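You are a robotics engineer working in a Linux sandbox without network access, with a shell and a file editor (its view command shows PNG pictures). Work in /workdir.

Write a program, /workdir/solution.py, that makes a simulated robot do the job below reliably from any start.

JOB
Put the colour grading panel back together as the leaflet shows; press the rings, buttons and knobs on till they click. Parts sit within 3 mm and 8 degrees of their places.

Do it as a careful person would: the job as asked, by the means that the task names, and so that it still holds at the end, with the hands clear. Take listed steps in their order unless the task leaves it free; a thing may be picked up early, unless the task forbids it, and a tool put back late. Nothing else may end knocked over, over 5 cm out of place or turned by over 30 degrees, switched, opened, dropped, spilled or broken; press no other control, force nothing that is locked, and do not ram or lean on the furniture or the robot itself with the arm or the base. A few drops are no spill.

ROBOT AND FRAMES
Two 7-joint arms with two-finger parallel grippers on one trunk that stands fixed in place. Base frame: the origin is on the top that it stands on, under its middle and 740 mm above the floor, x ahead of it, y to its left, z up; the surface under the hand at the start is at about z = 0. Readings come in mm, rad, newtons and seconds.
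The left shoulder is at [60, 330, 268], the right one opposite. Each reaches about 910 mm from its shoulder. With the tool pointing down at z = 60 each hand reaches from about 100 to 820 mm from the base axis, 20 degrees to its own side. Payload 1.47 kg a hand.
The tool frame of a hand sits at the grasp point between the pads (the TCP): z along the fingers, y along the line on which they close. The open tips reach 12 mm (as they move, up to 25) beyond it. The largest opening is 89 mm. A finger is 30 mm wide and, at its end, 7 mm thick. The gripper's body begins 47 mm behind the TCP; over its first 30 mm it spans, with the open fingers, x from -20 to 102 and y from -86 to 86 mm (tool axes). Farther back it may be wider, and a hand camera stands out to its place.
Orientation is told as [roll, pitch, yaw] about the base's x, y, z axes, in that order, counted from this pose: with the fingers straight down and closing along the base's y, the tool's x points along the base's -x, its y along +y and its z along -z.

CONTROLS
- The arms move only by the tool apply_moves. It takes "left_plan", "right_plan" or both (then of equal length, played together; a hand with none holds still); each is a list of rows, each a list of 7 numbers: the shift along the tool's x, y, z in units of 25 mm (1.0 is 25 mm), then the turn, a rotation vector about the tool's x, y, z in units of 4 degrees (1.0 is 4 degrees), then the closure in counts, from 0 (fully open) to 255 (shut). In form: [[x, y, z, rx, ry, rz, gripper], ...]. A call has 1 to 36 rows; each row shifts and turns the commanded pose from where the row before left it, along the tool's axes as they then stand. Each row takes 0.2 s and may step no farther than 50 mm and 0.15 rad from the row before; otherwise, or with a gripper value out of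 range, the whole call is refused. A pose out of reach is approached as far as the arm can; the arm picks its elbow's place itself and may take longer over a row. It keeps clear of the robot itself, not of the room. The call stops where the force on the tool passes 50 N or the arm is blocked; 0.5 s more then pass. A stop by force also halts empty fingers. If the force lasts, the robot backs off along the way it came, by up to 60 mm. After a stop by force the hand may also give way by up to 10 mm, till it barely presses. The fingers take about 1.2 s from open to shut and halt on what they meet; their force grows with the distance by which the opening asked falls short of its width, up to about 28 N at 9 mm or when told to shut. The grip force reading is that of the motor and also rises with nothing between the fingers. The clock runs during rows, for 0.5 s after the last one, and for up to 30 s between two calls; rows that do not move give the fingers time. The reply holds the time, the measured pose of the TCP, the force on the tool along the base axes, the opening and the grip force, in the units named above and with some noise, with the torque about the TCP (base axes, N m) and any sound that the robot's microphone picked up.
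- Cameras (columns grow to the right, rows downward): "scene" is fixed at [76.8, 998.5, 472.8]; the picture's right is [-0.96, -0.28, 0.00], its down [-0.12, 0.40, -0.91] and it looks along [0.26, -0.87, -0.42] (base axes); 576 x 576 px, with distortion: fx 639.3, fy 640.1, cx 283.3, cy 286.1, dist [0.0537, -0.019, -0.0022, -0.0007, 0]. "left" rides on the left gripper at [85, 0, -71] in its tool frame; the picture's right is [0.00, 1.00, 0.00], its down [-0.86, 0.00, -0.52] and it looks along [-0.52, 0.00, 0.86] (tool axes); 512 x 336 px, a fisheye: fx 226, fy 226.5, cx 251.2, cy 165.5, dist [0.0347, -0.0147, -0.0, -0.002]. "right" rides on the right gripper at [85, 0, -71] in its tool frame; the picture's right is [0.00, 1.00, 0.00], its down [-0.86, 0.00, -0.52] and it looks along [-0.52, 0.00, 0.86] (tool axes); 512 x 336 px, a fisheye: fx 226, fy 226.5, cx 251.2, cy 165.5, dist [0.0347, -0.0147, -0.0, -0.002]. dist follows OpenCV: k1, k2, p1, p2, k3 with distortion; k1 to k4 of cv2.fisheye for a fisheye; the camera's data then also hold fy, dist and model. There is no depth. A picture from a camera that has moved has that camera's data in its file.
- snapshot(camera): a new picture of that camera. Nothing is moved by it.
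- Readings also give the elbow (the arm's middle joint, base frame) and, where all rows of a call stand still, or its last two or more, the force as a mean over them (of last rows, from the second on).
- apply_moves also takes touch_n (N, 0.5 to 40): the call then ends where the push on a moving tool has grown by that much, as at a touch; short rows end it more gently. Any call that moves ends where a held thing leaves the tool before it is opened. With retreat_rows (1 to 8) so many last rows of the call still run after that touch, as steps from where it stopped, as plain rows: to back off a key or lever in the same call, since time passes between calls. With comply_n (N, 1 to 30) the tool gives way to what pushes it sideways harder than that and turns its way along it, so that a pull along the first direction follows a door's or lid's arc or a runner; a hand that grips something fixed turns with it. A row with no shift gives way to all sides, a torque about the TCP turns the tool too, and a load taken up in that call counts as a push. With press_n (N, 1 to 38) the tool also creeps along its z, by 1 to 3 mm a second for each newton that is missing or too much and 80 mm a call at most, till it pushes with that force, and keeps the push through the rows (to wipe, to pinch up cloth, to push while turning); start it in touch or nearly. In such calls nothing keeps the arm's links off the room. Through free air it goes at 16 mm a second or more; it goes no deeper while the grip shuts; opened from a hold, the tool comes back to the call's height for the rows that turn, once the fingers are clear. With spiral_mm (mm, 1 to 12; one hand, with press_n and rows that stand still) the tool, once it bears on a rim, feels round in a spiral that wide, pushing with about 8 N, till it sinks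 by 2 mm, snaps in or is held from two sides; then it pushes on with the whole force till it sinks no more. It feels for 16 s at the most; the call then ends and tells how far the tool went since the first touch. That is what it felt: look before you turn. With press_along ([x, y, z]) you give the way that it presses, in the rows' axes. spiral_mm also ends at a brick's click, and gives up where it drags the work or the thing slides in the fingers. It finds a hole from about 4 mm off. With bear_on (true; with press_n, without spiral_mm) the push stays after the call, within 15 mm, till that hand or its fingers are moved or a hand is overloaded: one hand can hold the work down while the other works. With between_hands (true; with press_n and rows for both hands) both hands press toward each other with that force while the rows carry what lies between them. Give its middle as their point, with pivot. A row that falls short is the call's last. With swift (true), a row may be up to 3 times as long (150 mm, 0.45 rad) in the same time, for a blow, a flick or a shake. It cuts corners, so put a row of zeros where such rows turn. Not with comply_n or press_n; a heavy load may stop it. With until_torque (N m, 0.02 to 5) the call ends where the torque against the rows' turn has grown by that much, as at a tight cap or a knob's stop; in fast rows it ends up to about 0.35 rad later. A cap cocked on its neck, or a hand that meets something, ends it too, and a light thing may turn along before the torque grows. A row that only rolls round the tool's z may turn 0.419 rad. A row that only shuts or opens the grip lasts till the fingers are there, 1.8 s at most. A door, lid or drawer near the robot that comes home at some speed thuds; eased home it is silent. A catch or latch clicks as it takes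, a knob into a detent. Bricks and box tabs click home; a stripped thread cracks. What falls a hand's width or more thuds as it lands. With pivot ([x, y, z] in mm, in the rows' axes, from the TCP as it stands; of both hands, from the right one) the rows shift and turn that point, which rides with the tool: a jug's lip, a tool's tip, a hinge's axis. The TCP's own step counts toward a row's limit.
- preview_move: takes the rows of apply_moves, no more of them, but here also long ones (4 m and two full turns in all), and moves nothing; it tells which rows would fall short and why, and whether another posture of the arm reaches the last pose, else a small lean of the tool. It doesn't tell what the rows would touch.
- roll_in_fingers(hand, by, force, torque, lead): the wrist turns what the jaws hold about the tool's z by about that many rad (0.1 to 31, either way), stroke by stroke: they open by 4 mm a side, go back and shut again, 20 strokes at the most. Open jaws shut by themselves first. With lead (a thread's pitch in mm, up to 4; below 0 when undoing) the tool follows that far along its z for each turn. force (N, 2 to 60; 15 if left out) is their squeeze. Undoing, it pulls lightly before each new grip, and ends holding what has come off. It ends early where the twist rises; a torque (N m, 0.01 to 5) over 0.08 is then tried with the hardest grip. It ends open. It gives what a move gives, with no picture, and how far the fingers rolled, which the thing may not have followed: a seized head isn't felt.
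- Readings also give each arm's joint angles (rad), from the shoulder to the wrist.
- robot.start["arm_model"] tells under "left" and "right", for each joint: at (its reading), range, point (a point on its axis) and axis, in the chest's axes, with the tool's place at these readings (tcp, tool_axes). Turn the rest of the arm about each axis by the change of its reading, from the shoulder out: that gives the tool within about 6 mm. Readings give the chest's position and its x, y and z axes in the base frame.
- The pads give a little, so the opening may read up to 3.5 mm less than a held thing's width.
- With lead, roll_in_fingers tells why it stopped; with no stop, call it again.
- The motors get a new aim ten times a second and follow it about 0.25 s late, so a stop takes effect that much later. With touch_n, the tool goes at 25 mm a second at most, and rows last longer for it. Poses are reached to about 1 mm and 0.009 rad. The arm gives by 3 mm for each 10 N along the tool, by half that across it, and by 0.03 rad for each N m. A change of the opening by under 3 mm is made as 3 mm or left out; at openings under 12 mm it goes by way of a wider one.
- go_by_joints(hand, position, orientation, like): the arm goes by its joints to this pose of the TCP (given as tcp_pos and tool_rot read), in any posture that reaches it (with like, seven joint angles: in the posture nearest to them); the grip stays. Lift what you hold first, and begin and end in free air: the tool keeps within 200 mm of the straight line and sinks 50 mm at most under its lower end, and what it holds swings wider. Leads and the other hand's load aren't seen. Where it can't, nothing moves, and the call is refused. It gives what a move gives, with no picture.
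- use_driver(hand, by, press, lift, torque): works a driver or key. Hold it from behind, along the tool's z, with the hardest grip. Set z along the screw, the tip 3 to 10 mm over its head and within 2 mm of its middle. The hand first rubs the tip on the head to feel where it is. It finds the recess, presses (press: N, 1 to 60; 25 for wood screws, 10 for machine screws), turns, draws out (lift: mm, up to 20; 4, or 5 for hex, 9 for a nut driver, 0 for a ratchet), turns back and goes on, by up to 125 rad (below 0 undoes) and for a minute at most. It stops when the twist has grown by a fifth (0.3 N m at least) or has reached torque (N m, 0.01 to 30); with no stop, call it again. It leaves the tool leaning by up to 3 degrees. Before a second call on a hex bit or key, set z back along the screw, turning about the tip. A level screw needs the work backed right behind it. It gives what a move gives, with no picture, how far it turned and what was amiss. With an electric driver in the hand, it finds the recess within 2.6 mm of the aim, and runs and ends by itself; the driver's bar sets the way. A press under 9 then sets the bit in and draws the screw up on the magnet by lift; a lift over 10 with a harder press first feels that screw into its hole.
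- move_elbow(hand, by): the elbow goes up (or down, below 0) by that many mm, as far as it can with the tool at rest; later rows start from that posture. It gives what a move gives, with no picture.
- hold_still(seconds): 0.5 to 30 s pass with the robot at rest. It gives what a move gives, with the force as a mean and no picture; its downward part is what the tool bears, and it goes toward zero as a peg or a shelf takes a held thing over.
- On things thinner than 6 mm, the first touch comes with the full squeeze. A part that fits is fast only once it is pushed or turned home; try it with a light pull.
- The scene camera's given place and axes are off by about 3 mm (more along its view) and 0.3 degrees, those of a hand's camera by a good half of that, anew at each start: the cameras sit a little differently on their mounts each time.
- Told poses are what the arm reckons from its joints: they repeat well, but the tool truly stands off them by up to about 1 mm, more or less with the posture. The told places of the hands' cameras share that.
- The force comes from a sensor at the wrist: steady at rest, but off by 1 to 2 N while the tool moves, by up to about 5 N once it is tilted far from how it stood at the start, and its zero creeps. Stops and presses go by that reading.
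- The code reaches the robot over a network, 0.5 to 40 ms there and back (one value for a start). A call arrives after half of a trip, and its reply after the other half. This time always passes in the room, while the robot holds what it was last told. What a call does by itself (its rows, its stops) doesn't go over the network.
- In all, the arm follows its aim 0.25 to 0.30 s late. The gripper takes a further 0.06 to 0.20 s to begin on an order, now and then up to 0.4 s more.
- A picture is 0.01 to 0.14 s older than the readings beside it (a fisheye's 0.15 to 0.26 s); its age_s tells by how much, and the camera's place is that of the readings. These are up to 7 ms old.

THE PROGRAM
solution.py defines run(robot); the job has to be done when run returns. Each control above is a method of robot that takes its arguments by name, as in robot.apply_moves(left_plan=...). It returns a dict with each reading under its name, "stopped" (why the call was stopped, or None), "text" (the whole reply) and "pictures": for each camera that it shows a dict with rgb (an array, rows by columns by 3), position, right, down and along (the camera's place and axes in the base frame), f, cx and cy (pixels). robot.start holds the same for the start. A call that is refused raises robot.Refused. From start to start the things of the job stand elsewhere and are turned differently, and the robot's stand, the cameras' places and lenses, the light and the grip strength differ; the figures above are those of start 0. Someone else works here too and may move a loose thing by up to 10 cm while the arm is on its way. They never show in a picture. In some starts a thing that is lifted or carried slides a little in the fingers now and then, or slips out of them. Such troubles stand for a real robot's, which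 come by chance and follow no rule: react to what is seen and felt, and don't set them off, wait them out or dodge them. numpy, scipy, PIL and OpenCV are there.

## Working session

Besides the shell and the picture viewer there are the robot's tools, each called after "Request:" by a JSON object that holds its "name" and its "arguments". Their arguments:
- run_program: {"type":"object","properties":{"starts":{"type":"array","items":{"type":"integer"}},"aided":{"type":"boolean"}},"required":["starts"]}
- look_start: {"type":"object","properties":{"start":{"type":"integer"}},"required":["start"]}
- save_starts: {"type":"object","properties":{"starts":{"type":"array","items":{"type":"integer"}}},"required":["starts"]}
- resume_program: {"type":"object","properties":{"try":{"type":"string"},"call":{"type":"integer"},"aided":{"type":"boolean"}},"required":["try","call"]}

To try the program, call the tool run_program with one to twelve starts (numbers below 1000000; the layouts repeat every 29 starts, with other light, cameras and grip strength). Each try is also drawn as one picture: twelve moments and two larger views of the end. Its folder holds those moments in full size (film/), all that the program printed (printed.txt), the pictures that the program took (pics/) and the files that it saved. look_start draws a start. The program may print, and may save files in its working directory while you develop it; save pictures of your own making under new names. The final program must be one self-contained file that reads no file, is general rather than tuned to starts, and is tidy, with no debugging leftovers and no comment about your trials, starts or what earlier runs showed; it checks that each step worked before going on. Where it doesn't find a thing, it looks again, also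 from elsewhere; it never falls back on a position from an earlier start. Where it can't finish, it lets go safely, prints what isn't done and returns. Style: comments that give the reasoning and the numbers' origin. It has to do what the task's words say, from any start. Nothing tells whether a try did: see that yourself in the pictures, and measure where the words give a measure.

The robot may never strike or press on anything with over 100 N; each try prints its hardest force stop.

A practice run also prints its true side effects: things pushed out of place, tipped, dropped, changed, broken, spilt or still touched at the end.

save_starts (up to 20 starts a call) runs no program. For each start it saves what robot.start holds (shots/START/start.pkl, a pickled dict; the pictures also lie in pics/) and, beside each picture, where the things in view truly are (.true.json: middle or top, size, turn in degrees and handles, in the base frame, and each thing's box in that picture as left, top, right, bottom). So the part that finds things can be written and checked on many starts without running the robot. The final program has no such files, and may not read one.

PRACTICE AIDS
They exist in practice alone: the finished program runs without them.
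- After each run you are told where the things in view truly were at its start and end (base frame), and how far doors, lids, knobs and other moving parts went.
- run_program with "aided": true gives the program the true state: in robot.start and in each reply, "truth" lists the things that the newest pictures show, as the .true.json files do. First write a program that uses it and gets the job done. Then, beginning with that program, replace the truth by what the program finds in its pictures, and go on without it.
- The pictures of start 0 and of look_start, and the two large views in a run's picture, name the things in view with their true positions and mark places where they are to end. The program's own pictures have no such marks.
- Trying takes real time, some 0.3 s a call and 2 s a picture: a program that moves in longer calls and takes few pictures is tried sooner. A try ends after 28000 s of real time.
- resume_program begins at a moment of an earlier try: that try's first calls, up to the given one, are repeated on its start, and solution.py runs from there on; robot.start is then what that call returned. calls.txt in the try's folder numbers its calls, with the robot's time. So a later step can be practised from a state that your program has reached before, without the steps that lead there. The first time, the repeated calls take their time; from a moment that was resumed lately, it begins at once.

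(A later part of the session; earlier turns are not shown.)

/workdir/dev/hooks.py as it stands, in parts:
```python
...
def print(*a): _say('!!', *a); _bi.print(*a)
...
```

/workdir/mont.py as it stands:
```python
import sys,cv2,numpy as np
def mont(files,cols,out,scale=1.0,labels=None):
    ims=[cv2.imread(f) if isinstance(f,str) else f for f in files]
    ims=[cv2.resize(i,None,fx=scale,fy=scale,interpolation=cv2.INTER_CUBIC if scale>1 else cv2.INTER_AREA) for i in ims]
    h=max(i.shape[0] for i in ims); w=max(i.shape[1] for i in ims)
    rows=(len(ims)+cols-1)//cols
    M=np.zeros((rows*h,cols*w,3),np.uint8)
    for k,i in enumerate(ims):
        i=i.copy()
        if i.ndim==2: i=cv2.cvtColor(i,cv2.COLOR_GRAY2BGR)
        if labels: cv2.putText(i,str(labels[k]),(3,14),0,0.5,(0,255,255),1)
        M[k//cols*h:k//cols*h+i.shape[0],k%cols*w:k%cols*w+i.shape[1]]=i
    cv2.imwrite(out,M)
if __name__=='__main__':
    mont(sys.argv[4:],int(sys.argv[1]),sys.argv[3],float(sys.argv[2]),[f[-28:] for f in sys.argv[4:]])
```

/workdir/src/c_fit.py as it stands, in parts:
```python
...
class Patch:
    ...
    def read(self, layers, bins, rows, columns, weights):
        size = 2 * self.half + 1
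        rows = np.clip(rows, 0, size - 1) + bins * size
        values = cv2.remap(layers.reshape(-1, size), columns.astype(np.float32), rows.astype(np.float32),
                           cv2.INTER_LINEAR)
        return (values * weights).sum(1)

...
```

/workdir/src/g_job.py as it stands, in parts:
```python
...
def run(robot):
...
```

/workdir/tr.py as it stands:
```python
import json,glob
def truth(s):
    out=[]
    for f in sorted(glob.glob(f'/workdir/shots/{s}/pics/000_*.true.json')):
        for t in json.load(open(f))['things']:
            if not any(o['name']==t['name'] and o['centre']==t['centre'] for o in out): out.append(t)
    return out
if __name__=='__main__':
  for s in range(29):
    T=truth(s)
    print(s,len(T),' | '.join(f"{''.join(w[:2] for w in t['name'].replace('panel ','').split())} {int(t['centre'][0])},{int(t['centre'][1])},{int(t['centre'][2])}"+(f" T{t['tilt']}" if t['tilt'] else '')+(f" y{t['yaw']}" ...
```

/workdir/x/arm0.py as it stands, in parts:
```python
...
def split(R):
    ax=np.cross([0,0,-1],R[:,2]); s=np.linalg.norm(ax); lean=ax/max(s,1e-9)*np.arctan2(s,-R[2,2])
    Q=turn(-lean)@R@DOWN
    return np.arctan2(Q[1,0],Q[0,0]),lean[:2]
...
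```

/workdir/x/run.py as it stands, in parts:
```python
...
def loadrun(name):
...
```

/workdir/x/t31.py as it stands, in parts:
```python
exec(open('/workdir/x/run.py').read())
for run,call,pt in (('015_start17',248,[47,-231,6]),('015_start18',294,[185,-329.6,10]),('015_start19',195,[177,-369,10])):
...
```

Request:
{"name": "run_program", "arguments": {"starts": [1,3,4,5,9,10,12,15,16,19,22,23], "aided": true}}

```text
start 1: the program ran to its end; ended at 1595 s after 577 calls; force stops 0; side effects: none; picture: runs/017_start1/film.png
truly, at the start (base frame, mm): grading panel middle [340.0, 0.0, 33.0], turned -90.0 degrees; teal trackball middle [190.0, 162.0, 32.0], turned 7.0 degrees; white trackball middle [445.0, 245.0, 33.0], turned -90.0 degrees; orange trackball middle [275.0, 245.0, 33.0], turned -90.0 degrees; trackball ring middle [270.0, 335.0, 17.0], turned -90.0 degrees; trackball ring middle [360.0, 245.0, 17.0], turned -90.0 degrees; trackball ring middle [450.0, 351.0, 17.0], turned 170.0 degrees; silver panel knob middle [407.0, -326.0, 19.0], turned 65.0 degrees; silver panel knob middle [363.0, -339.0, 19.0], turned 165.0 degrees; red panel knob middle [488.0, -330.0, 19.0], turned -32.0 degrees; green panel knob middle [158.0, -397.0, 9.0], turned -131.0 degrees; blue panel knob middle [516.0, -240.0, 19.0], turned -36.0 degrees; silver panel knob middle [515.0, -381.0, 19.0], turned -30.0 degrees; white panel button middle [314.0, -219.0, 16.0], turned 21.0 degrees; yellow panel button middle [300.0, -404.0, 16.0], turned -107.0 degrees; red panel button middle [207.0, -344.0, 16.0], turned -175.0 degrees
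truly, at the end (base frame, mm): grading panel middle [340.0, 0.0, 33.0], turned -90.0 degrees; teal trackball middle [294.0, 116.0, 42.0], turned -4.0 degrees; white trackball middle [294.0, 1.0, 42.0], turned 126.0 degrees; orange trackball middle [294.0, -116.0, 42.0], turned -169.0 degrees; trackball ring middle [492.0, 366.0, 17.0], turned -161.0 degrees; trackball ring middle [294.0, 115.0, 51.0], turned -52.0 degrees; trackball ring middle [294.0, 0.0, 51.0], turned 165.0 degrees; silver panel knob middle [407.0, -326.0, 19.0], turned 65.0 degrees; silver panel knob middle [363.0, -339.0, 19.0], turned 165.0 degrees; red panel knob middle [488.0, -330.0, 19.0], turned -32.0 degrees; green panel knob middle [158.0, -397.0, 9.0], turned -131.0 degrees; blue panel knob middle [516.0, -240.0, 19.0], turned -36.0 degrees; silver panel knob middle [515.0, -381.0, 19.0], turned -30.0 degrees; white panel button middle [314.0, -219.0, 16.0], turned 21.0 degrees; yellow panel button middle [300.0, -404.0, 16.0], turned -107.0 degrees; red panel button middle [207.0, -344.0, 16.0], turned -175.0 degrees
teal ball: the teal ball has slipped out of the fingers
white ball: the white ball has slipped out of the fingers
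orange ball: the orange ball has slipped out of the fingers
silver ring: the silver ring has slipped out of the fingers
silver ring: something is in the way on the seat
silver ring: the silver ring has slipped out of the fingers
silver ring: the silver ring has moved
silver ring: the silver ring has moved
silver ring: the silver ring is no longer where it was
silver ring: the left hand finds no way there
silver ring: the left hand finds no way there
silver ring: the left hand finds no way there
silver ring: the left hand finds no way there
silver ring: the left hand finds no way there
silver ring: the left hand finds no way there
silver ring: the left hand finds no way there
silver ring: the left hand finds no way there
silver ring: the left hand finds no way there
silver ring: the left hand finds no way there
silver ring: the left hand finds no way there
silver ring: the left hand finds no way there
silver ring: the left hand finds no way there
silver ring: the left hand finds no way there
silver ring: the left hand finds no way there
silver ring: the left hand finds no way there
silver ring: the left hand finds no way there
silver ring: the left hand finds no way there
silver ring: the left hand finds no way there
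silver ring: the left hand finds no way there
silver ring: the left hand finds no way there
silver ring: the left hand finds no way there
silver ring: the left hand finds no way there
silver ring: the left hand finds no way there
silver ring: the left hand finds no way there
silver ring: the left hand finds no way there
silver ring: the left hand finds no way there
silver ring: the left hand finds no way there
silver ring: the left hand finds no way there
silver ring: the left hand finds no way there
silver ring: the left hand finds no way there
silver ring: the left hand finds no way there
silver ring: the left hand finds no way there
Not done: silver ring, white button, yellow button, red button, green button, white button, silver knob, silver knob, red knob, green knob, blue knob, silver knob
clock 1595 calls 577 pics 114 real 3324 cpu 867

start 3: the program ran to its end; ended at 662 s after 326 calls; force stops 0; side effects: none; picture: runs/017_start3/film.png
truly, at the start (base frame, mm): grading panel middle [403.0, 89.0, 33.0], turned 101.0 degrees; teal trackball middle [360.0, 435.0, 33.0], turned -90.0 degrees; white trackball middle [445.0, 345.0, 33.0], turned -90.0 degrees; orange trackball middle [63.0, 234.0, 22.0], turned 178.0 degrees; trackball ring middle [284.0, 428.0, 17.0], turned -49.0 degrees; trackball ring middle [360.0, 345.0, 17.0], turned -90.0 degrees; trackball ring middle [435.0, 445.0, 17.0], turned 102.0 degrees; silver panel knob middle [435.0, -187.0, 19.0], turned 167.0 degrees; silver panel knob middle [492.0, -311.0, 19.0], turned -38.0 degrees; red panel knob middle [416.0, -291.0, 19.0], turned 35.0 degrees; green panel knob middle [248.0, -287.0, 19.0], turned -14.0 degrees; blue panel knob middle [410.0, -135.0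, 19.0], turned 150.0 degrees; silver panel knob middle [473.0, -247.0, 19.0], turned 2.0 degrees; white panel button middle [218.0, -209.0, 16.0], turned 138.0 degrees; yellow panel button middle [193.0, -268.0, 16.0], turned 8.0 degrees; red panel button middle [308.0, -309.0, 16.0], turned -29.0 degrees
truly, at the end (base frame, mm): grading panel middle [403.0, 89.0, 33.0], turned 101.0 degrees; teal trackball middle [469.0, -16.0, 42.0], turned -53.0 degrees; white trackball middle [448.0, 98.0, 42.0], turned -80.0 degrees; orange trackball middle [427.0, 211.0, 42.0], turned -12.0 degrees; trackball ring middle [470.0, -16.0, 51.0], turned -144.0 degrees; trackball ring middle [427.0, 211.0, 51.0], turned -160.0 degrees; trackball ring middle [449.0, 98.0, 51.0], turned 40.0 degrees; silver panel knob middle [435.0, -187.0, 19.0], turned 167.0 degrees; silver panel knob middle [492.0, -311.0, 19.0], turned -38.0 degrees; red panel knob middle [421.0, -297.0, 19.0], turned 48.0 degrees; green panel knob middle [229.0, -311.0, 19.0], turned -34.0 degrees; blue panel knob middle [368.0, -391.0, 9.0], turned -45.0 degrees; silver panel knob middle [473.0, -247.0, 19.0], turned 2.0 degrees; white panel button middle [218.0, -209.0, 16.0], turned 138.0 degrees; yellow panel button middle [193.0, -268.0, 16.0], turned 8.0 degrees; red panel button middle [308.0, -309.0, 16.0], turned -29.0 degrees
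orange ball: the orange ball has slipped out of the fingers
white ball: the white ball has slipped out of the fingers
teal ball: the teal ball has slipped out of the fingers
silver ring: the silver ring has slipped out of the fingers
silver ring: the silver ring has slipped out of the fingers
silver ring: the silver ring has slipped out of the fingers
Not done: white button, yellow button, red button, green button, white button, silver knob, silver knob, red knob, green knob, blue knob, silver knob
clock 662 calls 326 pics 78 real 1678 cpu 243

start 4: the program ran to its end; ended at 616 s after 329 calls; force stops 0; side effects: none; picture: runs/017_start4/film.png
truly, at the start (base frame, mm): grading panel middle [360.0, 139.0, 33.0], turned -87.0 degrees; teal trackball middle [360.0, 485.0, 33.0], turned -90.0 degrees; white trackball middle [445.0, 395.0, 33.0], turned -90.0 degrees; orange trackball middle [275.0, 395.0, 33.0], turned -90.0 degrees; trackball ring middle [198.0, 290.0, 17.0], turned -44.0 degrees; trackball ring middle [360.0, 395.0, 17.0], turned -90.0 degrees; trackball ring middle [450.0, 485.0, 17.0], turned -90.0 degrees; silver panel knob middle [395.0, -191.0, 19.0], turned -161.0 degrees; silver panel knob middle [376.0, -92.0, 19.0], turned -98.0 degrees; red panel knob middle [418.0, -296.0, 10.0], turned 3.0 degrees; green panel knob middle [285.0, -133.0, 19.0], turned -116.0 degrees; blue panel knob middle [463.0, -278.0, 10.0], turned 180.0 degrees; silver panel knob middle [471.0, -104.0, 19.0], turned -26.0 degrees; white panel button middle [81.0, -161.0, 6.0], turned 61.0 degrees; yellow panel button middle [184.0, -74.0, 13.0], turned 56.0 degrees; red panel button middle [296.0, -188.0, 16.0], turned 39.0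 degrees
truly, at the end (base frame, mm): grading panel middle [360.0, 139.0, 33.0], turned -87.0 degrees; teal trackball middle [309.0, 252.0, 42.0], turned 1.0 degrees; white trackball middle [314.0, 136.0, 42.0], turned -90.0 degrees; orange trackball middle [320.0, 22.0, 42.0], turned 161.0 degrees; trackball ring middle [309.0, 252.0, 51.0], turned 86.0 degrees; trackball ring middle [319.0, 22.0, 51.0], turned -151.0 degrees; trackball ring middle [314.0, 137.0, 51.0], turned -170.0 degrees; silver panel knob middle [395.0, -191.0, 19.0], turned -161.0 degrees; silver panel knob middle [376.0, -92.0, 19.0], turned -98.0 degrees; red panel knob middle [418.0, -296.0, 10.0], turned 3.0 degrees; green panel knob middle [285.0, -133.0, 19.0], turned -116.0 degrees; blue panel knob middle [463.0, -278.0, 10.0], turned 180.0 degrees; silver panel knob middle [471.0, -104.0, 19.0], turned -26.0 degrees; white panel button middle [81.0, -161.0, 6.0], turned 61.0 degrees; yellow panel button middle [184.0, -74.0, 13.0], turned 56.0 degrees; red panel button middle [296.0, -188.0, 16.0], turned 39.0 degrees
teal ball: the teal ball has slipped out of the fingers
white ball: the white ball has slipped out of the fingers
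orange ball: the orange ball has slipped out of the fingers
silver ring: the silver ring has slipped out of the fingers
silver ring: the silver ring has slipped out of the fingers
silver ring: the silver ring has slipped out of the fingers
Not done: white button, yellow button, red button, green button, white button, silver knob, silver knob, red knob, green knob, blue knob, silver knob
clock 616 calls 329 pics 74 real 1505 cpu 192

start 5: the program ran to its end; ended at 2365 s after 906 calls; force stops 0; side effects: gp ball teal on the floor; picture: runs/017_start5/film.png
truly, at the start (base frame, mm): grading panel middle [339.0, 40.0, 33.0], turned -15.0 degrees; teal trackball middle [360.0, 335.0, 33.0], turned -90.0 degrees; white trackball middle [445.0, 245.0, 33.0], turned -90.0 degrees; orange trackball middle [275.0, 245.0, 33.0], turned -90.0 degrees; trackball ring middle [270.0, 335.0, 17.0], turned -90.0 degrees; trackball ring middle [360.0, 245.0, 17.0], turned -90.0 degrees; trackball ring middle [450.0, 335.0, 17.0], turned -90.0 degrees; silver panel knob middle [473.0, -324.0, 19.0], turned -20.0 degrees; silver panel knob middle [341.0, -336.0, 19.0], turned 117.0 degrees; red panel knob middle [348.0, -294.0, 19.0], turned -140.0 degrees; green panel knob middle [276.0, -349.0, 19.0], turned -168.0 degrees; blue panel knob middle [501.0, -248.0, 19.0], turned 146.0 degrees; silver panel knob middle [437.0, -387.0, 19.0], turned 11.0 degrees; white panel button middle [223.0, -330.0, 16.0], turned 175.0 degrees; yellow panel button middle [116.0, -451.0, 6.0], turned -83.0 degrees; red panel button middle [237.0, -258.0, 16.0], turned 15.0 degrees
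truly, at the end (base frame, mm): grading panel middle [339.0, 40.0, 33.0], turned -15.0 degrees; white trackball middle [328.0, -4.0, 42.0], turned 120.0 degrees; orange trackball middle [439.0, -33.0, 42.0], turned -34.0 degrees; trackball ring middle [270.0, 335.0, 17.0], turned -90.0 degrees; trackball ring middle [327.0, -4.0, 51.0], turned -41.0 degrees; trackball ring middle [439.0, -33.0, 51.0], turned 2.0 degrees; silver panel knob middle [473.0, -324.0, 19.0], turned -20.0 degrees; silver panel knob middle [341.0, -336.0, 19.0], turned 117.0 degrees; red panel knob middle [348.0, -294.0, 19.0], turned -140.0 degrees; green panel knob middle [276.0, -349.0, 19.0], turned -168.0 degrees; blue panel knob middle [501.0, -248.0, 19.0], turned 146.0 degrees; silver panel knob middle [437.0, -387.0, 19.0], turned 11.0 degrees; white panel button middle [226.0, -338.0, 16.0], turned -174.0 degrees; yellow panel button middle [116.0, -451.0, 6.0], turned -83.0 degrees; red panel button middle [244.0, -301.0, 16.0], turned 49.0 degrees; green panel button middle [274.0, -468.0, 6.0], turned -61.0 degrees
white ball: the white ball has slipped out of the fingers
teal ball: the teal ball has slipped out of the fingers
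orange ball: the orange ball has slipped out of the fingers
silver ring: the silver ring has slipped out of the fingers
silver ring: the silver ring has slipped out of the fingers
Not done: teal ball, silver ring, white button, yellow button, red button, green button, white button, silver knob, silver knob, red knob, green knob, blue knob, silver knob
clock 2365 calls 906 pics 276 real 5197 cpu 1180

start 9: the program ran to its end; ended at 3504 s after 1797 calls; force stops 0; side effects: none; picture: runs/017_start9/film.png
truly, at the start (base frame, mm): grading panel middle [359.0, 152.0, 33.0], turned 97.0 degrees; teal trackball middle [234.0, 484.0, 32.0], turned 56.0 degrees; white trackball middle [396.0, 392.0, 33.0], turned -91.0 degrees; orange trackball middle [171.0, 252.0, 32.0], turned 63.0 degrees; trackball ring middle [126.0, 168.0, 14.0], turned -90.0 degrees; trackball ring middle [311.0, 393.0, 17.0], turned -91.0 degrees; trackball ring middle [403.0, 482.0, 17.0], turned -91.0 degrees; silver panel knob middle [440.0, -175.0, 19.0], turned -90.0 degrees; silver panel knob middle [377.0, -140.0, 19.0], turned -84.0 degrees; red panel knob middle [284.0, -214.0, 19.0], turned -92.0 degrees; green panel knob middle [162.0, -205.0, 19.0], turned 166.0 degrees; blue panel knob middle [392.0, -262.0, 19.0], turned -112.0 degrees; silver panel knob middle [314.0, -151.0, 19.0], turned 23.0 degrees; white panel button middle [158.0, -98.0, 16.0], turned 164.0 degrees; yellow panel button middle [234.0, -146.0, 16.0], turned -40.0 degrees; red panel button middle [136.0, -54.0, 16.0], turned -79.0 degrees
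truly, at the end (base frame, mm): grading panel middle [359.0, 151.0, 33.0], turned 97.0 degrees; teal trackball middle [417.0, 43.0, 42.0], turned -178.0 degrees; white trackball middle [404.0, 157.0, 42.0], turned -14.0 degrees; orange trackball middle [391.0, 271.0, 42.0], turned -26.0 degrees; trackball ring middle [125.0, 168.0, 14.0], turned -91.0 degrees; trackball ring middle [457.0, 479.0, 17.0], turned -124.0 degrees; trackball ring middle [391.0, 271.0, 51.0], turned -150.0 degrees; silver panel knob middle [440.0, -175.0, 19.0], turned -90.0 degrees; silver panel knob middle [378.0, -140.0, 19.0], turned -84.0 degrees; red panel knob middle [284.0, -214.0, 19.0], turned -92.0 degrees; green panel knob middle [162.0, -205.0, 19.0], turned 166.0 degrees; blue panel knob middle [392.0, -262.0, 19.0], turned -112.0 degrees; silver panel knob middle [314.0, -151.0, 19.0], turned 23.0 degrees; white panel button middle [158.0, -98.0, 16.0], turned 164.0 degrees; yellow panel button middle [234.0, -146.0, 16.0], turned -40.0 degrees; red panel button middle [136.0, -54.0, 16.0], turned -79.0 degrees
it was
silver ring: the left hand finds no way there
silver ring: the silver ring is no longer where it was
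silver ring: the silver ring is no longer where it was
silver ring: the silver ring is no longer where it was
silver ring: the silver ring is no longer where it was
silver ring: the silver ring is no longer where it was
silver ring: the silver ring is no longer where it was
silver ring: the silver ring is no longer where it was
silver ring: the silver ring is no longer where it was
silver ring: the silver ring is no longer where it was
silver ring: the left hand finds no way there
silver ring: the left hand finds no way there
silver ring: the left hand finds no way there
silver ring: the silver ring is no longer where it was
silver ring: the silver ring is no longer where it was
silver ring: the left hand finds no way there
silver ring: the silver ring is no longer where it was
silver ring: the silver ring is no longer where it was
silver ring: the silver ring is no longer where it was
silver ring: the silver ring is no longer where it was
silver ring: the silver ring is no longer where it was
silver ring: the silver ring is no longer where it was
silver ring: the silver ring is no longer where it was
silver ring: the silver ring is no longer where it was
silver ring: the silver ring is no longer where it was
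silver ring: the silver ring is no longer where it was
silver ring: the silver ring is no longer where it was
silver ring: the silver ring is no longer where it was
silver ring: the left hand finds no way there
silver ring: the left hand finds no way there
silver ring: the left hand finds no way there
silver ring: the left hand finds no way there
silver ring: the left hand finds no way there
silver ring: the silver ring is no longer where it was
silver ring: the silver ring is no longer where it was
silver ring: the silver ring has slipped out of the fingers
silver ring: the left hand finds no way there
silver ring: the silver ring is no longer where it was
silver ring: the silver ring is no longer where it was
silver ring: the silver ring is no longer where it was
silver ring: the silver ring is no longer where it was
silver ring: the left hand finds no way there
silver ring: the silver ring has slipped out of the fingers
Not done: silver ring, silver ring, white button, yellow button, red button, green button, white button, silver knob, silver knob, red knob, green knob, blue knob, silver knob
clock 3504 calls 1797 pics 358 real 6608 cpu 1348

start 10: the program ran to its end; ended at 587 s after 342 calls; force stops 0; side effects: none; picture: runs/017_start10/film.png
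truly, at the start (base frame, mm): grading panel middle [411.0, 196.0, 33.0], turned 83.0 degrees; teal trackball middle [360.0, 535.0, 33.0], turned -90.0 degrees; white trackball middle [445.0, 445.0, 33.0], turned -90.0 degrees; orange trackball middle [197.0, 426.0, 32.0], turned -34.0 degrees; trackball ring middle [222.0, 323.0, 17.0], turned -146.0 degrees; trackball ring middle [360.0, 445.0, 17.0], turned -90.0 degrees; trackball ring middle [450.0, 535.0, 17.0], turned -90.0 degrees; silver panel knob middle [442.0, -38.0, 19.0], turned 3.0 degrees; silver panel knob middle [415.0, -81.0, 19.0], turned 163.0 degrees; red panel knob middle [514.0, -48.0, 19.0], turned -152.0 degrees; green panel knob middle [172.0, -140.0, 10.0], turned -89.0 degrees; blue panel knob middle [337.0, -119.0, 19.0], turned 6.0 degrees; silver panel knob middle [509.0, -115.0, 19.0], turned 100.0 degrees; white panel button middle [199.0, -23.0, 16.0], turned 103.0 degrees; yellow panel button middle [183.0, -73.0, 12.0], turned -151.0 degrees; red panel button middle [303.0, -206.0, 16.0], turned -138.0 degrees
truly, at the end (base frame, mm): grading panel middle [411.0, 196.0, 33.0], turned 83.0 degrees; teal trackball middle [444.0, 77.0, 42.0], turned -147.0 degrees; white trackball middle [456.0, 191.0, 42.0], turned -98.0 degrees; orange trackball middle [471.0, 305.0, 42.0], turned -129.0 degrees; trackball ring middle [444.0, 76.0, 51.0], turned 135.0 degrees; trackball ring middle [457.0, 191.0, 51.0], turned 87.0 degrees; trackball ring middle [470.0, 305.0, 51.0], turned 91.0 degrees; silver panel knob middle [442.0, -38.0, 19.0], turned 3.0 degrees; silver panel knob middle [415.0, -81.0, 19.0], turned 163.0 degrees; red panel knob middle [514.0, -48.0, 19.0], turned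 -152.0 degrees; green panel knob middle [172.0, -140.0, 10.0], turned -89.0 degrees; blue panel knob middle [337.0, -119.0, 19.0], turned 6.0 degrees; silver panel knob middle [509.0, -115.0, 19.0], turned 100.0 degrees; white panel button middle [199.0, -23.0, 16.0], turned 103.0 degrees; yellow panel button middle [183.0, -73.0, 12.0], turned -153.0 degrees; red panel button middle [303.0, -206.0, 16.0], turned -138.0 degrees
orange ball: the orange ball has slipped out of the fingers
white ball: the white ball has slipped out of the fingers
teal ball: the teal ball has slipped out of the fingers
silver ring: the silver ring has slipped out of the fingers
silver ring: the silver ring has slipped out of the fingers
silver ring: the silver ring has slipped out of the fingers
Not done: white button, yellow button, red button, green button, white button, silver knob, silver knob, red knob, green knob, blue knob, silver knob
clock 587 calls 342 pics 79 real 1522 cpu 145

start 12: the program ran to its end; ended at 555 s after 317 calls; force stops 0; side effects: none; picture: runs/017_start12/film.png
truly, at the start (base frame, mm): grading panel middle [353.0, 86.0, 33.0], turned -87.0 degrees; teal trackball middle [360.0, 435.0, 33.0], turned -90.0 degrees; white trackball middle [445.0, 345.0, 33.0], turned -90.0 degrees; orange trackball middle [190.0, 230.0, 32.0], turned -2.0 degrees; trackball ring middle [281.0, 447.0, 17.0], turned 49.0 degrees; trackball ring middle [360.0, 345.0, 17.0], turned -90.0 degrees; trackball ring middle [450.0, 435.0, 17.0], turned -90.0 degrees; silver panel knob middle [527.0, -235.0, 19.0], turned -18.0 degrees; silver panel knob middle [373.0, -120.0, 19.0], turned 38.0 degrees; red panel knob middle [395.0, -174.0, 19.0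], turned 56.0 degrees; green panel knob middle [307.0, -283.0, 19.0], turned -33.0 degrees; blue panel knob middle [378.0, -262.0, 19.0], turned 44.0 degrees; silver panel knob middle [512.0, -298.0, 19.0], turned -28.0 degrees; white panel button middle [250.0, -307.0, 16.0], turned 127.0 degrees; yellow panel button middle [281.0, -143.0, 16.0], turned 38.0 degrees; red panel button middle [199.0, -269.0, 16.0], turned 72.0 degrees
truly, at the end (base frame, mm): grading panel middle [353.0, 86.0, 33.0], turned -87.0 degrees; teal trackball middle [300.0, 199.0, 42.0], turned -41.0 degrees; white trackball middle [307.0, 83.0, 42.0], turned -98.0 degrees; orange trackball middle [313.0, -32.0, 42.0], turned 20.0 degrees; trackball ring middle [301.0, 199.0, 51.0], turned -50.0 degrees; trackball ring middle [307.0, 84.0, 51.0], turned -89.0 degrees; trackball ring middle [313.0, -31.0, 51.0], turned -39.0 degrees; silver panel knob middle [527.0, -235.0, 19.0], turned -18.0 degrees; silver panel knob middle [373.0, -120.0, 19.0], turned 38.0 degrees; red panel knob middle [395.0, -174.0, 19.0], turned 56.0 degrees; green panel knob middle [307.0, -283.0, 19.0], turned -33.0 degrees; blue panel knob middle [378.0, -262.0, 19.0], turned 44.0 degrees; silver panel knob middle [512.0, -298.0, 19.0], turned -28.0 degrees; white panel button middle [250.0, -307.0, 16.0], turned 127.0 degrees; yellow panel button middle [281.0, -143.0, 16.0], turned 38.0 degrees; red panel button middle [199.0, -269.0, 16.0], turned 72.0 degrees
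teal ball: the teal ball has slipped out of the fingers
white ball: the white ball has slipped out of the fingers
orange ball: the orange ball has slipped out of the fingers
silver ring: the silver ring has slipped out of the fingers
silver ring: the silver ring has slipped out of the fingers
silver ring: the silver ring has slipped out of the fingers
Not done: white button, yellow button, red button, green button, white button, silver knob, silver knob, red knob, green knob, blue knob, silver knob
clock 555 calls 317 pics 70 real 1443 cpu 145

start 15: the program ran to its end; ended at 3898 s after 1750 calls; force stops 0; side effects: none; picture: runs/017_start15/film.png
truly, at the start (base frame, mm): grading panel middle [340.0, 200.0, 33.0], turned -90.0 degrees; teal trackball middle [360.0, 535.0, 33.0], turned -90.0 degrees; white trackball middle [445.0, 445.0, 33.0], turned -90.0 degrees; orange trackball middle [275.0, 445.0, 33.0], turned -90.0 degrees; trackball ring middle [270.0, 535.0, 17.0], turned -90.0 degrees; trackball ring middle [360.0, 445.0, 17.0], turned -90.0 degrees; trackball ring middle [459.0, 549.0, 17.0], turned -42.0 degrees; silver panel knob middle [517.0, -120.0, 19.0], turned 16.0 degrees; silver panel knob middle [474.0, -176.0, 19.0], turned 174.0 degrees; red panel knob middle [505.0, -70.0, 19.0], turned -100.0 degrees; green panel knob middle [252.0, -83.0, 19.0], turned 117.0 degrees; blue panel knob middle [373.0, -178.0, 19.0], turned -102.0 degrees; silver panel knob middle [444.0, -129.0, 19.0], turned 49.0 degrees; white panel button middle [316.0, -239.0, 10.0], turned -154.0 degrees; yellow panel button middle [66.0, -149.0, 6.0], turned -89.0 degrees; red panel button middle [239.0, -121.0, 16.0], turned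 -86.0 degrees
truly, at the end (base frame, mm): grading panel middle [340.0, 200.0, 33.0], turned -90.0 degrees; teal trackball middle [293.0, 315.0, 42.0], turned 42.0 degrees; white trackball middle [294.0, 201.0, 42.0], turned -71.0 degrees; trackball ring middle [244.0, 544.0, 17.0], turned -12.0 degrees; trackball ring middle [304.0, 367.0, 52.0], turned -100.0 degrees; trackball ring middle [294.0, 200.0, 51.0], turned -60.0 degrees; silver panel knob middle [517.0, -120.0, 19.0], turned 16.0 degrees; silver panel knob middle [474.0, -176.0, 19.0], turned 174.0 degrees; red panel knob middle [505.0, -70.0, 19.0], turned -100.0 degrees; green panel knob middle [252.0, -83.0, 19.0], turned 117.0 degrees; blue panel knob middle [373.0, -178.0, 19.0], turned -102.0 degrees; silver panel knob middle [444.0, -129.0, 19.0], turned 48.0 degrees; white panel button middle [316.0, -239.0, 10.0], turned -154.0 degrees; yellow panel button middle [66.0, -149.0, 6.0], turned -89.0 degrees; red panel button middle [239.0, -121.0, 16.0], turned -86.0 degrees; green panel button middle [217.0, -25.0, 16.0], turned -152.0 degrees
teal ball: the teal ball has slipped out of the fingers
white ball: the white ball has slipped out of the fingers
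orange ball: the orange ball has slipped out of the fingers
silver ring: the silver ring has slipped out of the fingers
silver ring: the silver ring has slipped out of the fingers
silver ring: something is in the way on the seat
silver ring: something is in the way on the seat
silver ring: something is in the way on the seat
silver ring: something is in the way on the seat
silver ring: the silver ring has slipped out of the fingers
silver ring: something is in the way on the seat
silver ring: something is in the way on the seat
silver ring: something is in the way on the seat
silver ring: something is in the way on the seat
silver ring: something is in the way on the seat
silver ring: something is in the way on the seat
silver ring: something is in the way on the seat
silver ring: something is in the way on the seat
silver ring: something is in the way on the seat
silver ring: something is in the way on the seat
silver ring: something is in the way on the seat
silver ring: something is in the way on the seat
silver ring: the silver ring has slipped out of the fingers
silver ring: something is in the way on the seat
silver ring: something is in the way on the seat
silver ring: something is in the way on the seat
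silver ring: something is in the way on the seat
silver ring: something is in the way on the seat
silver ring: something is in the way on the seat
silver ring: something is in the way on the seat
silver ring: something is in the way on the seat
silver ring: something is in the way on the seat
silver ring: something is in the way on the seat
silver ring: something is in the way on the seat
silver ring: something is in the way on the seat
silver ring: something is in the way on the seat
silver ring: something is in the way on the seat
silver ring: the silver ring has slipped out of the fingers
silver ring: something is in the way on the seat
silver ring: something is in the way on the seat
Not done: orange ball, silver ring, silver ring, white button, yellow button, red button, green button, white button, silver knob, silver knob, red knob, green knob, blue knob, silver knob
clock 3898 calls 1750 pics 420 real 7892 cpu 1845

start 16: the program ran to its end; ended at 2292 s after 982 calls; force stops 0; side effects: none; picture: runs/017_start16/film.png
truly, at the start (base frame, mm): grading panel middle [290.0, 100.0, 33.0], turned -90.0 degrees; teal trackball middle [310.0, 435.0, 33.0], turned -90.0 degrees; white trackball middle [395.0, 345.0, 33.0], turned -90.0 degrees; orange trackball middle [209.0, 315.0, 32.0], turned 90.0 degrees; trackball ring middle [220.0, 435.0, 17.0], turned -90.0 degrees; trackball ring middle [310.0, 345.0, 17.0], turned -90.0 degrees; trackball ring middle [400.0, 435.0, 17.0], turned -90.0 degrees; silver panel knob middle [373.0, -319.0, 19.0], turned 150.0 degrees; silver panel knob middle [440.0, -283.0, 19.0], turned -106.0 degrees; red panel knob middle [424.0, -165.0, 19.0], turned -161.0 degrees; green panel knob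 middle [164.0, -341.0, 9.0], turned -69.0 degrees; blue panel knob middle [299.0, -285.0, 19.0], turned -36.0 degrees; silver panel knob middle [279.0, -152.0, 19.0], turned 141.0 degrees; white panel button middle [223.0, -200.0, 16.0], turned -74.0 degrees; yellow panel button middle [238.0, -280.0, 16.0], turned 114.0 degrees; red panel button middle [155.0, -208.0, 16.0], turned -103.0 degrees
truly, at the end (base frame, mm): grading panel middle [289.0, 100.0, 33.0], turned -90.0 degrees; teal trackball middle [244.0, 216.0, 42.0], turned -118.0 degrees; white trackball middle [243.0, 101.0, 42.0], turned 3.0 degrees; orange trackball middle [242.0, -15.0, 42.0], turned 129.0 degrees; trackball ring middle [242.0, -14.0, 51.0], turned 75.0 degrees; trackball ring middle [243.0, 101.0, 51.0], turned -28.0 degrees; trackball ring middle [243.0, 216.0, 52.0], turned -89.0 degrees; silver panel knob middle [373.0, -319.0, 19.0], turned 150.0 degrees; silver panel knob middle [440.0, -283.0, 19.0], turned -106.0 degrees; red panel knob middle [424.0, -165.0, 19.0], turned -161.0 degrees; green panel knob middle [164.0, -341.0, 9.0], turned -69.0 degrees; blue panel knob middle [299.0, -285.0, 19.0], turned -36.0 degrees; silver panel knob middle [279.0, -152.0, 19.0], turned 141.0 degrees; white panel button middle [223.0, -200.0, 16.0], turned -74.0 degrees; yellow panel button middle [238.0, -280.0, 16.0], turned 114.0 degrees; red panel button middle [155.0, -208.0, 16.0], turned -103.0 degrees
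teal ball: the teal ball has slipped out of the fingers
white ball: the white ball has slipped out of the fingers
orange ball: the orange ball has slipped out of the fingers
silver ring: the silver ring has slipped out of the fingers
silver ring: something is in the way on the seat
silver ring: something is in the way on the seat
silver ring: something is in the way on the seat
silver ring: something is in the way on the seat
silver ring: something is in the way on the seat
silver ring: something is in the way on the seat
silver ring: something is in the way on the seat
silver ring: something is in the way on the seat
silver ring: the silver ring has slipped out of the fingers
silver ring: the silver ring has slipped out of the fingers
Not done: silver ring, white button, yellow button, red button, green button, white button, silver knob, silver knob, red knob, green knob, blue knob, silver knob
clock 2292 calls 982 pics 262 real 5365 cpu 1205

start 19: the program ran to its end; ended at 595 s after 328 calls; force stops 0; side effects: none; picture: runs/017_start19/film.png
truly, at the start (base frame, mm): grading panel middle [339.0, -53.0, 33.0], turned -176.0 degrees; teal trackball middle [360.0, 235.0, 33.0], turned -90.0 degrees; white trackball middle [445.0, 145.0, 33.0], turned -90.0 degrees; orange trackball middle [215.0, 130.0, 32.0], turned -152.0 degrees; trackball ring middle [270.0, 235.0, 17.0], turned -90.0 degrees; trackball ring middle [360.0, 145.0, 17.0], turned -90.0 degrees; trackball ring middle [434.0, 253.0, 17.0], turned -100.0 degrees; silver panel knob middle [484.0, -505.0, 19.0], turned -157.0 degrees; silver panel knob middle [382.0, -394.0, 19.0], turned -77.0 degrees; red panel knob middle [510.0, -398.0, 19.0], turned -25.0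 degrees; green panel knob middle [173.0, -418.0, 9.0], turned -72.0 degrees; blue panel knob middle [406.0, -499.0, 19.0], turned 157.0 degrees; silver panel knob middle [458.0, -365.0, 19.0], turned -110.0 degrees; white panel button middle [297.0, -486.0, 16.0], turned -19.0 degrees; yellow panel button middle [253.0, -568.0, 6.0], turned 34.0 degrees; red panel button middle [99.0, -500.0, 6.0], turned 160.0 degrees
truly, at the end (base frame, mm): grading panel middle [339.0, -53.0, 33.0], turned -176.0 degrees; teal trackball middle [450.0, 1.0, 42.0], turned -116.0 degrees; white trackball middle [335.0, -7.0, 42.0], turned -106.0 degrees; orange trackball middle [221.0, -15.0, 42.0], turned -91.0 degrees; trackball ring middle [450.0, 1.0, 51.0], turned -111.0 degrees; trackball ring middle [335.0, -7.0, 51.0], turned -92.0 degrees; trackball ring middle [221.0, -15.0, 51.0], turned -173.0 degrees; silver panel knob middle [484.0, -505.0, 19.0], turned -157.0 degrees; silver panel knob middle [382.0, -394.0, 19.0], turned -77.0 degrees; red panel knob middle [510.0, -398.0, 19.0], turned -25.0 degrees; green panel knob middle [173.0, -418.0, 9.0], turned -72.0 degrees; blue panel knob middle [406.0, -499.0, 19.0], turned 157.0 degrees; silver panel knob middle [458.0, -365.0, 19.0], turned -110.0 degrees; white panel button middle [297.0, -486.0, 16.0], turned -19.0 degrees; yellow panel button middle [253.0, -568.0, 6.0], turned 34.0 degrees; red panel button middle [99.0, -500.0, 6.0], turned 160.0 degrees
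white ball: the white ball has slipped out of the fingers
teal ball: the teal ball has slipped out of the fingers
orange ball: the orange ball has slipped out of the fingers
silver ring: the silver ring has slipped out of the fingers
silver ring: the silver ring has slipped out of the fingers
silver ring: the silver ring has slipped out of the fingers
Not done: white button, yellow button, red button, green button, white button, silver knob, silver knob, red knob, green knob, blue knob, silver knob
clock 595 calls 328 pics 75 real 1516 cpu 133

start 22: the program ran to its end; ended at 547 s after 333 calls; force stops 0; side effects: none; picture: runs/017_start22/film.png
truly, at the start (base frame, mm): grading panel middle [340.0, 50.0, 33.0], turned -90.0 degrees; teal trackball middle [194.0, 263.0, 32.0], turned 98.0 degrees; white trackball middle [445.0, 295.0, 33.0], turned -90.0 degrees; orange trackball middle [191.0, 117.0, 32.0], turned 115.0 degrees; trackball ring middle [270.0, 385.0, 17.0], turned -90.0 degrees; trackball ring middle [360.0, 295.0, 17.0], turned -90.0 degrees; trackball ring middle [438.0, 385.0, 17.0], turned 82.0 degrees; silver panel knob middle [340.0, -367.0, 19.0], turned -146.0 degrees; silver panel knob middle [502.0, -194.0, 19.0], turned 21.0 degrees; red panel knob middle [414.0, -204.0, 19.0], turned -33.0 degrees; green panel knob middle [174.0, -288.0, 9.0], turned -60.0 degrees; blue panel knob middle [456.0, -173.0, 19.0], turned 114.0 degrees; silver panel knob middle [405.0, -302.0, 19.0], turned 145.0 degrees; white panel button middle [204.0, -151.0, 16.0], turned -35.0 degrees; yellow panel button middle [286.0, -252.0, 16.0], turned 82.0 degrees; red panel button middle [222.0, -366.0, 16.0], turned -146.0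 degrees
truly, at the end (base frame, mm): grading panel middle [340.0, 50.0, 33.0], turned -90.0 degrees; teal trackball middle [294.0, 165.0, 42.0], turned 90.0 degrees; white trackball middle [295.0, 51.0, 42.0], turned -27.0 degrees; orange trackball middle [294.0, -65.0, 42.0], turned 140.0 degrees; trackball ring middle [294.0, -65.0, 51.0], turned -138.0 degrees; trackball ring middle [294.0, 165.0, 51.0], turned -129.0 degrees; trackball ring middle [294.0, 50.0, 51.0], turned 72.0 degrees; silver panel knob middle [340.0, -367.0, 19.0], turned -146.0 degrees; silver panel knob middle [502.0, -194.0, 19.0], turned 21.0 degrees; red panel knob middle [414.0, -204.0, 19.0], turned -33.0 degrees; green panel knob middle [174.0, -288.0, 9.0], turned -60.0 degrees; blue panel knob middle [456.0, -173.0, 19.0], turned 114.0 degrees; silver panel knob middle [405.0, -302.0, 19.0], turned 145.0 degrees; yellow panel button middle [286.0, -252.0, 16.0], turned 82.0 degrees; red panel button middle [222.0, -366.0, 16.0], turned -146.0 degrees; green panel button middle [276.0, -337.0, 16.0], turned -137.0 degrees
teal ball: the teal ball has slipped out of the fingers
white ball: the white ball has slipped out of the fingers
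orange ball: the orange ball has slipped out of the fingers
silver ring: the silver ring has slipped out of the fingers
silver ring: the silver ring has slipped out of the fingers
silver ring: the silver ring has slipped out of the fingers
Not done: white button, yellow button, red button, green button, white button, silver knob, silver knob, red knob, green knob, blue knob, silver knob
clock 547 calls 333 pics 72 real 1348 cpu 116

start 23: the program ran to its end; ended at 855 s after 498 calls; force stops 0; side effects: none; picture: runs/017_start23/film.png
truly, at the start (base frame, mm): grading panel middle [340.0, 0.0, 33.0], turned -90.0 degrees; teal trackball middle [360.0, 335.0, 33.0], turned -90.0 degrees; white trackball middle [445.0, 245.0, 33.0], turned -90.0 degrees; orange trackball middle [211.0, 220.0, 32.0], turned -15.0 degrees; trackball ring middle [270.0, 335.0, 17.0], turned -90.0 degrees; trackball ring middle [360.0, 245.0, 17.0], turned -90.0 degrees; trackball ring middle [450.0, 335.0, 17.0], turned -90.0 degrees; silver panel knob middle [351.0, -400.0, 19.0], turned -37.0 degrees; silver panel knob middle [397.0, -355.0, 19.0], turned 9.0 degrees; red panel knob middle [495.0, -246.0, 19.0], turned -25.0 degrees; green panel knob middle [312.0, -390.0, 19.0], turned 6.0 degrees; blue panel knob middle [461.0, -376.0, 19.0], turned 1.0 degrees; silver panel knob middle [553.0, -337.0, 10.0], turned -95.0 degrees; white panel button middle [275.0, -457.0, 6.0], turned 125.0 degrees; yellow panel button middle [202.0, -310.0, 16.0], turned -26.0 degrees; red panel button middle [218.0, -362.0, 16.0], turned 38.0 degrees
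truly, at the end (base frame, mm): grading panel middle [340.0, 0.0, 33.0], turned -90.0 degrees; teal trackball middle [294.0, 114.0, 42.0], turned -171.0 degrees; white trackball middle [295.0, 0.0, 42.0], turned 23.0 degrees; orange trackball middle [294.0, -116.0, 42.0], turned -61.0 degrees; trackball ring middle [294.0, -115.0, 51.0], turned 160.0 degrees; trackball ring middle [294.0, 115.0, 51.0], turned -110.0 degrees; trackball ring middle [294.0, 0.0, 51.0], turned 44.0 degrees; silver panel knob middle [351.0, -400.0, 19.0], turned -37.0 degrees; silver panel knob middle [397.0, -355.0, 19.0], turned 9.0 degrees; red panel knob middle [495.0, -246.0, 19.0], turned -25.0 degrees; green panel knob middle [312.0, -390.0, 19.0], turned 6.0 degrees; blue panel knob middle [461.0, -376.0, 19.0], turned 1.0 degrees; silver panel knob middle [553.0, -337.0, 10.0], turned -95.0 degrees; white panel button middle [275.0, -457.0, 6.0], turned 125.0 degrees; yellow panel button middle [202.0, -310.0, 16.0], turned -26.0 degrees; red panel button middle [218.0, -362.0, 16.0], turned 38.0 degrees
teal ball: the teal ball has slipped out of the fingers
white ball: the white ball has slipped out of the fingers
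orange ball: the orange ball has slipped out of the fingers
silver ring: the silver ring has slipped out of the fingers
silver ring: the silver ring has slipped out of the fingers
silver ring: something is in the way on the seat
silver ring: something is in the way on the seat
silver ring: something is in the way on the seat
silver ring: something is in the way on the seat
silver ring: something is in the way on the seat
silver ring: something is in the way on the seat
silver ring: something is in the way on the seat
silver ring: something is in the way on the seat
silver ring: the silver ring has slipped out of the fingers
Not done: white button, yellow button, red button, green button, white button, silver knob, silver knob, red knob, green knob, blue knob, silver knob
clock 855 calls 498 pics 93 real 1921 cpu 143
```

```bash
cd /workdir; cat > x/t32.py <<'E'
exec(open('/workdir/x/run.py').read())
for s in (1,3,4,5,9,10,12,15,16,19,22,23):
    L=open(f'runs/017_start{s}/log.txt').read().split('\n'); V,_=loadrun(f'017_start{s}')
    for i,l in enumerate(L):
        if 'INJECT' in l:
            m=re.match(r'\[ *([\d.]+) #(\d+)\] INJECT (\w+) (\w+) (\d+) (\d+) \[(.*)\]',l); t0=float(m[1])
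            nxt=next((x for x in L[i:] if ' examine ' in x and m[4] in x.split('->')[-1] and m[3] in x.split('->')[-1]),'')
            ins=next((x for x in L[i:] if ' insert ' in x and 'True' in x),'[9999.')
            print(s,m[3],m[4],m[5],m[6],np.array(m[7].split(),float).round(),'->',re.sub(r'\s+',' ',nxt.split('->')[-1])[:50],'t+%.0f'%(float(nxt[1:7])-t0 if nxt else -1),'done +%.0f'%(float(ins[1:6])-t0))
E
python3 x/t32.py
```

```text
1 teal ball 3 14 [247. 134. 110.] ->  <teal ball [197. 154.6 32.3] T0 sh0.46 ld100 pr1. t+23 done +46
1 white ball 4 26 [401. 175. 111.] ->  <white ball [390.3 349.3 32.3] T0 sh0.51 ld99 pr1 t+27 done +48
1 orange ball 8 34 [281. 125. 126.] ->  <orange ball [287.2 162.9 66.3] T0 sh0.60 ld181 p t+24 done +44
1 silver ring 9 13 [293. 114.  94.] ->  <silver ring [354.9 247.2 16.8] T0 sh0.53 ld141 p t+16 done +87
1 silver ring 16 23 [302.  18. 112.] ->  <silver ring [345.1 102.8 57.5] T13 sh0.22 ld106  t+20 done +72
3 orange ball 16 35 [280. 215. 124.] ->  <orange ball [223.8 222.3 32.3] T0 sh0.58 ld127 p t+26 done +46
3 white ball 20 25 [447.  99.  93.] ->  <white ball [ 245.9 -283.7 32.3] T0 sh0.52 ld87 p t+193 done +221
3 teal ball 7 47 [381. 346. 126.] ->  <teal ball [388.9 435.9 32.3] T0 sh0.53 ld115 pr1 t+21 done +45
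3 silver ring 4 13 [407. 249. 110.] ->  <silver ring [377.2 305.6 16.8] T0 sh0.55 ld157 p t+18 done +45
3 silver ring 7 21 [444. 253. 111.] ->  <silver ring [440.9 325. 16.8] T0 sh0.52 ld221 pr t+26 done +55
3 silver ring 2 27 [322. 336. 110.] ->  <silver ring [287.8 426.5 16.8] T0 sh0.56 ld162 p t+14 done +46
4 teal ball 17 23 [309. 251. 101.] ->  <teal ball [316. 379. 32.3] T0 sh0.49 ld99 pr1.04 t+54 done +74
4 white ball 11 26 [363. 236. 111.] ->  <white ball [385.1 285.3 66.3] T0 sh0.25 ld81 pr1 t+26 done +44
4 orange ball 7 37 [292. 294. 125.] ->  <orange ball [295.8 332.5 32.3] T0 sh0.57 ld97 pr t+56 done +79
4 silver ring 6 17 [294. 339. 111.] ->  <silver ring [273.7 428. 16.8] T0 sh0.54 ld222 pr t+13 done +41
4 silver ring 5 17 [334. 248. 110.] ->  <silver ring [448.7 483.9 16.8] T0 sh0.50 ld140 p t+47 done +76
4 silver ring 3 27 [289. 379. 111.] ->  <silver ring [277.5 429.3 16.8] T0 sh0.51 ld148 p t+28 done +57
5 white ball 19 37 [367.  78. 125.] ->  <white ball [403.6 328.3 32.3] T0 sh0.44 ld82 pr0 t+28 done +48
5 teal ball 8 34 [312. 231. 126.] ->  t+-1 done +670
5 orange ball 27 39 [413.   8. 109.] ->  <orange ball [ 155.9 -353.4 22. ] T0 sh0.50 ld101 t+179 done +207
5 silver ring 4 17 [344. 123. 110.] ->  <silver ring [351.6 201.2 16.8] T0 sh0.51 ld135 p t+26 done +54
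5 silver ring 4 21 [445. 192. 111.] ->  <silver ring [449.1 284.8 16.8] T0 sh0.51 ld207 p t+16 done +46
9 orange ball 7 25 [273. 256. 111.] ->  <orange ball [219.8 253.5 32.3] T0 sh0.56 ld120 p t+28 done +50
9 white ball 4 23 [398. 317. 126.] ->  <white ball [364.5 422. 32.3] T0 sh0.50 ld108 pr1 t+25 done +48
9 teal ball 13 46 [301. 326. 126.] ->  <teal ball [160. 360. 32.3] T0 sh0.43 ld90 pr0.88 t+22 done +51
9 silver ring 7 13 [391. 268. 111.] ->  <silver ring [402.6 480.6 16.8] T0 sh0.52 ld148 p t+101 done +230
10 orange ball 13 35 [338. 364. 110.] ->  <orange ball [283.5 366.8 32.3] T0 sh0.57 ld110 p t+15 done +33
10 white ball 20 31 [456. 223. 126.] ->  <white ball [461.5 250.7 66.3] T0 sh0.45 ld146 pr t+34 done +51
10 teal ball 6 41 [379. 433. 110.] ->  <teal ball [562.8 681.7 22. ] T0 sh0.48 ld91 pr0. t+102 done +128
10 silver ring 6 28 [458. 451. 109.] ->  <silver ring [453.6 493.8 16.8] T0 sh0.49 ld134 p t+14 done +44
10 silver ring 8 19 [426. 269. 110.] ->  <silver ring [399.4 337.5 55.1] T8 sh0.39 ld213 p t+20 done +69
10 silver ring 5 33 [297. 420. 110.] ->  <silver ring [269.4 484.9 16.8] T0 sh0.52 ld144 p t+12 done +44
12 teal ball 20 23 [302. 198.  93.] ->  t+-1 done +65
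12 white ball 9 29 [382. 225. 111.] ->  <white ball [393.1 306.7 32.3] T0 sh0.49 ld102 pr t+16 done +35
12 orange ball 8 26 [254. 106. 110.] ->  <orange ball [225.9 147.2 32.3] T0 sh0.57 ld100 p t+24 done +41
12 silver ring 7 13 [300. 199. 110.] ->  <silver ring [281.1 446.4 16.8] T0 sh0.56 ld150 p t+100 done +127
12 silver ring 7 23 [381. 264. 110.] ->  <silver ring [358.7 346.4 16.8] T0 sh0.53 ld143 p t+15 done +44
12 silver ring 14 23 [327.  26. 109.] ->  <silver ring [355.8 109.3 58.1] T15 sh0.42 ld152  t+19 done +72
15 teal ball 8 23 [322. 413. 110.] ->  <teal ball [348. 495.6 32.3] T0 sh0.53 ld113 pr1. t+50 done +70
15 white ball 12 26 [345. 281. 110.] ->  <white ball [390. 353. 66.3] T0 sh0.37 ld125 pr1. t+27 done +45
15 orange ball 8 37 [296. 337. 125.] ->  t+-1 done +1288
15 silver ring 2 23 [416. 462. 111.] ->  <silver ring [459.8 548.8 16.8] T0 sh0.52 ld139 p t+33 done +61
15 silver ring 8 11 [294. 314.  94.] ->  <silver ring [269.6 535. 16.8] T0 sh0.56 ld156 pr t+96 done +8457
16 teal ball 7 24 [294. 314. 110.] ->  <teal ball [364.5 398.8 32.3] T0 sh0.55 ld119 pr1 t+49 done +68
16 white ball 9 26 [314. 217. 110.] ->  <white ball [341.5 261.1 66.3] T0 sh0.42 ld144 pr t+25 done +43
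16 orange ball 5 39 [235. 264. 124.] ->  <orange ball [219.4 296.8 32.3] T0 sh0.57 ld102 p t+26 done +52
16 silver ring 14 17 [242. 214.  95.] ->  <silver ring [309.8 343.5 16.8] T0 sh0.52 ld150 p t+106 done +508
16 silver ring 7 23 [323. 273. 110.] ->  <silver ring [354.2 345.2 16.8] T0 sh0.51 ld147 p t+106 done +135
16 silver ring 15 19 [261. 520. 259.] ->  <silver ring [240.8 502.7 16.8] T0 sh0.56 ld237 p t+54 done +103
19 white ball 9 20 [366.  33. 110.] ->  <white ball [394.3 74.9 32.3] T0 sh0.53 ld88 pr1. t+17 done +34
19 teal ball 4 23 [390. 158. 110.] ->  <teal ball [385.5 208.1 32.3] T0 sh0.48 ld104 pr1 t+15 done +34
19 orange ball 11 17 [224. -14. 102.] ->  <orange ball [235.5 382.6 22. ] T0 sh0.46 ld99 pr t+134 done +159
19 silver ring 4 19 [393. 143. 124.] ->  <silver ring [359.9 140.7 16.8] T0 sh0.52 ld135 p t+14 done +43
19 silver ring 12 17 [451.   2.  94.] ->  <silver ring [275.8 239.8 16.8] T0 sh0.52 ld145 p t+21 done +50
19 silver ring 2 23 [404. 188. 126.] ->  <silver ring [457.1 245.8 16.8] T0 sh0.51 ld139 p t+12 done +51
22 teal ball 2 15 [237. 218. 110.] ->  <teal ball [190.9 254.2 32.3] T0 sh0.46 ld100 pr1 t+26 done +45
22 white ball 14 26 [330. 108. 110.] ->  <white ball [322.6 134. 66.3] T0 sh0.21 ld66 pr1. t+34 done +53
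22 orange ball 5 25 [226.  53. 111.] ->  <orange ball [208.3 83.4 32.3] T0 sh0.58 ld125 pr t+21 done +39
22 silver ring 8 13 [293. 163.  93.] ->  <silver ring [360.3 294.7 16.8] T0 sh0.53 ld139 p t+27 done +55
22 silver ring 6 21 [366. 217. 110.] ->  <silver ring [402.5 297.8 16.8] T0 sh0.53 ld155 p t+14 done +42
22 silver ring 22 27 [292. -64.  93.] ->  <silver ring [317.1 3.2 58.1] T15 sh0.33 ld184 pr t+39 done +88
23 teal ball 5 23 [336. 249. 110.] ->  <teal ball [330.4 305.5 32.3] T0 sh0.52 ld114 pr0 t+32 done +50
23 white ball 6 26 [387. 151. 110.] ->  <white ball [412.6 197.5 32.3] T0 sh0.49 ld83 pr1 t+16 done +38
23 orange ball 16 34 [265.   8. 126.] ->  <orange ball [256.6 49.9 66.3] T0 sh0.57 ld162 pr t+32 done +77
23 silver ring 4 17 [371. 224. 110.] ->  <silver ring [360.2 245.1 16.8] T0 sh0.53 ld155 p t+14 done +41
23 silver ring 19 23 [293.  -1.  94.] ->  <silver ring [413.1 284.3 16.8] T0 sh0.54 ld148 p t+54 done +414
23 silver ring 2 13 [ 311. -186.  110.] ->  <silver ring [291.7 56.9 50.8] T0 sh0.43 ld263 pr t+35 done +76
```

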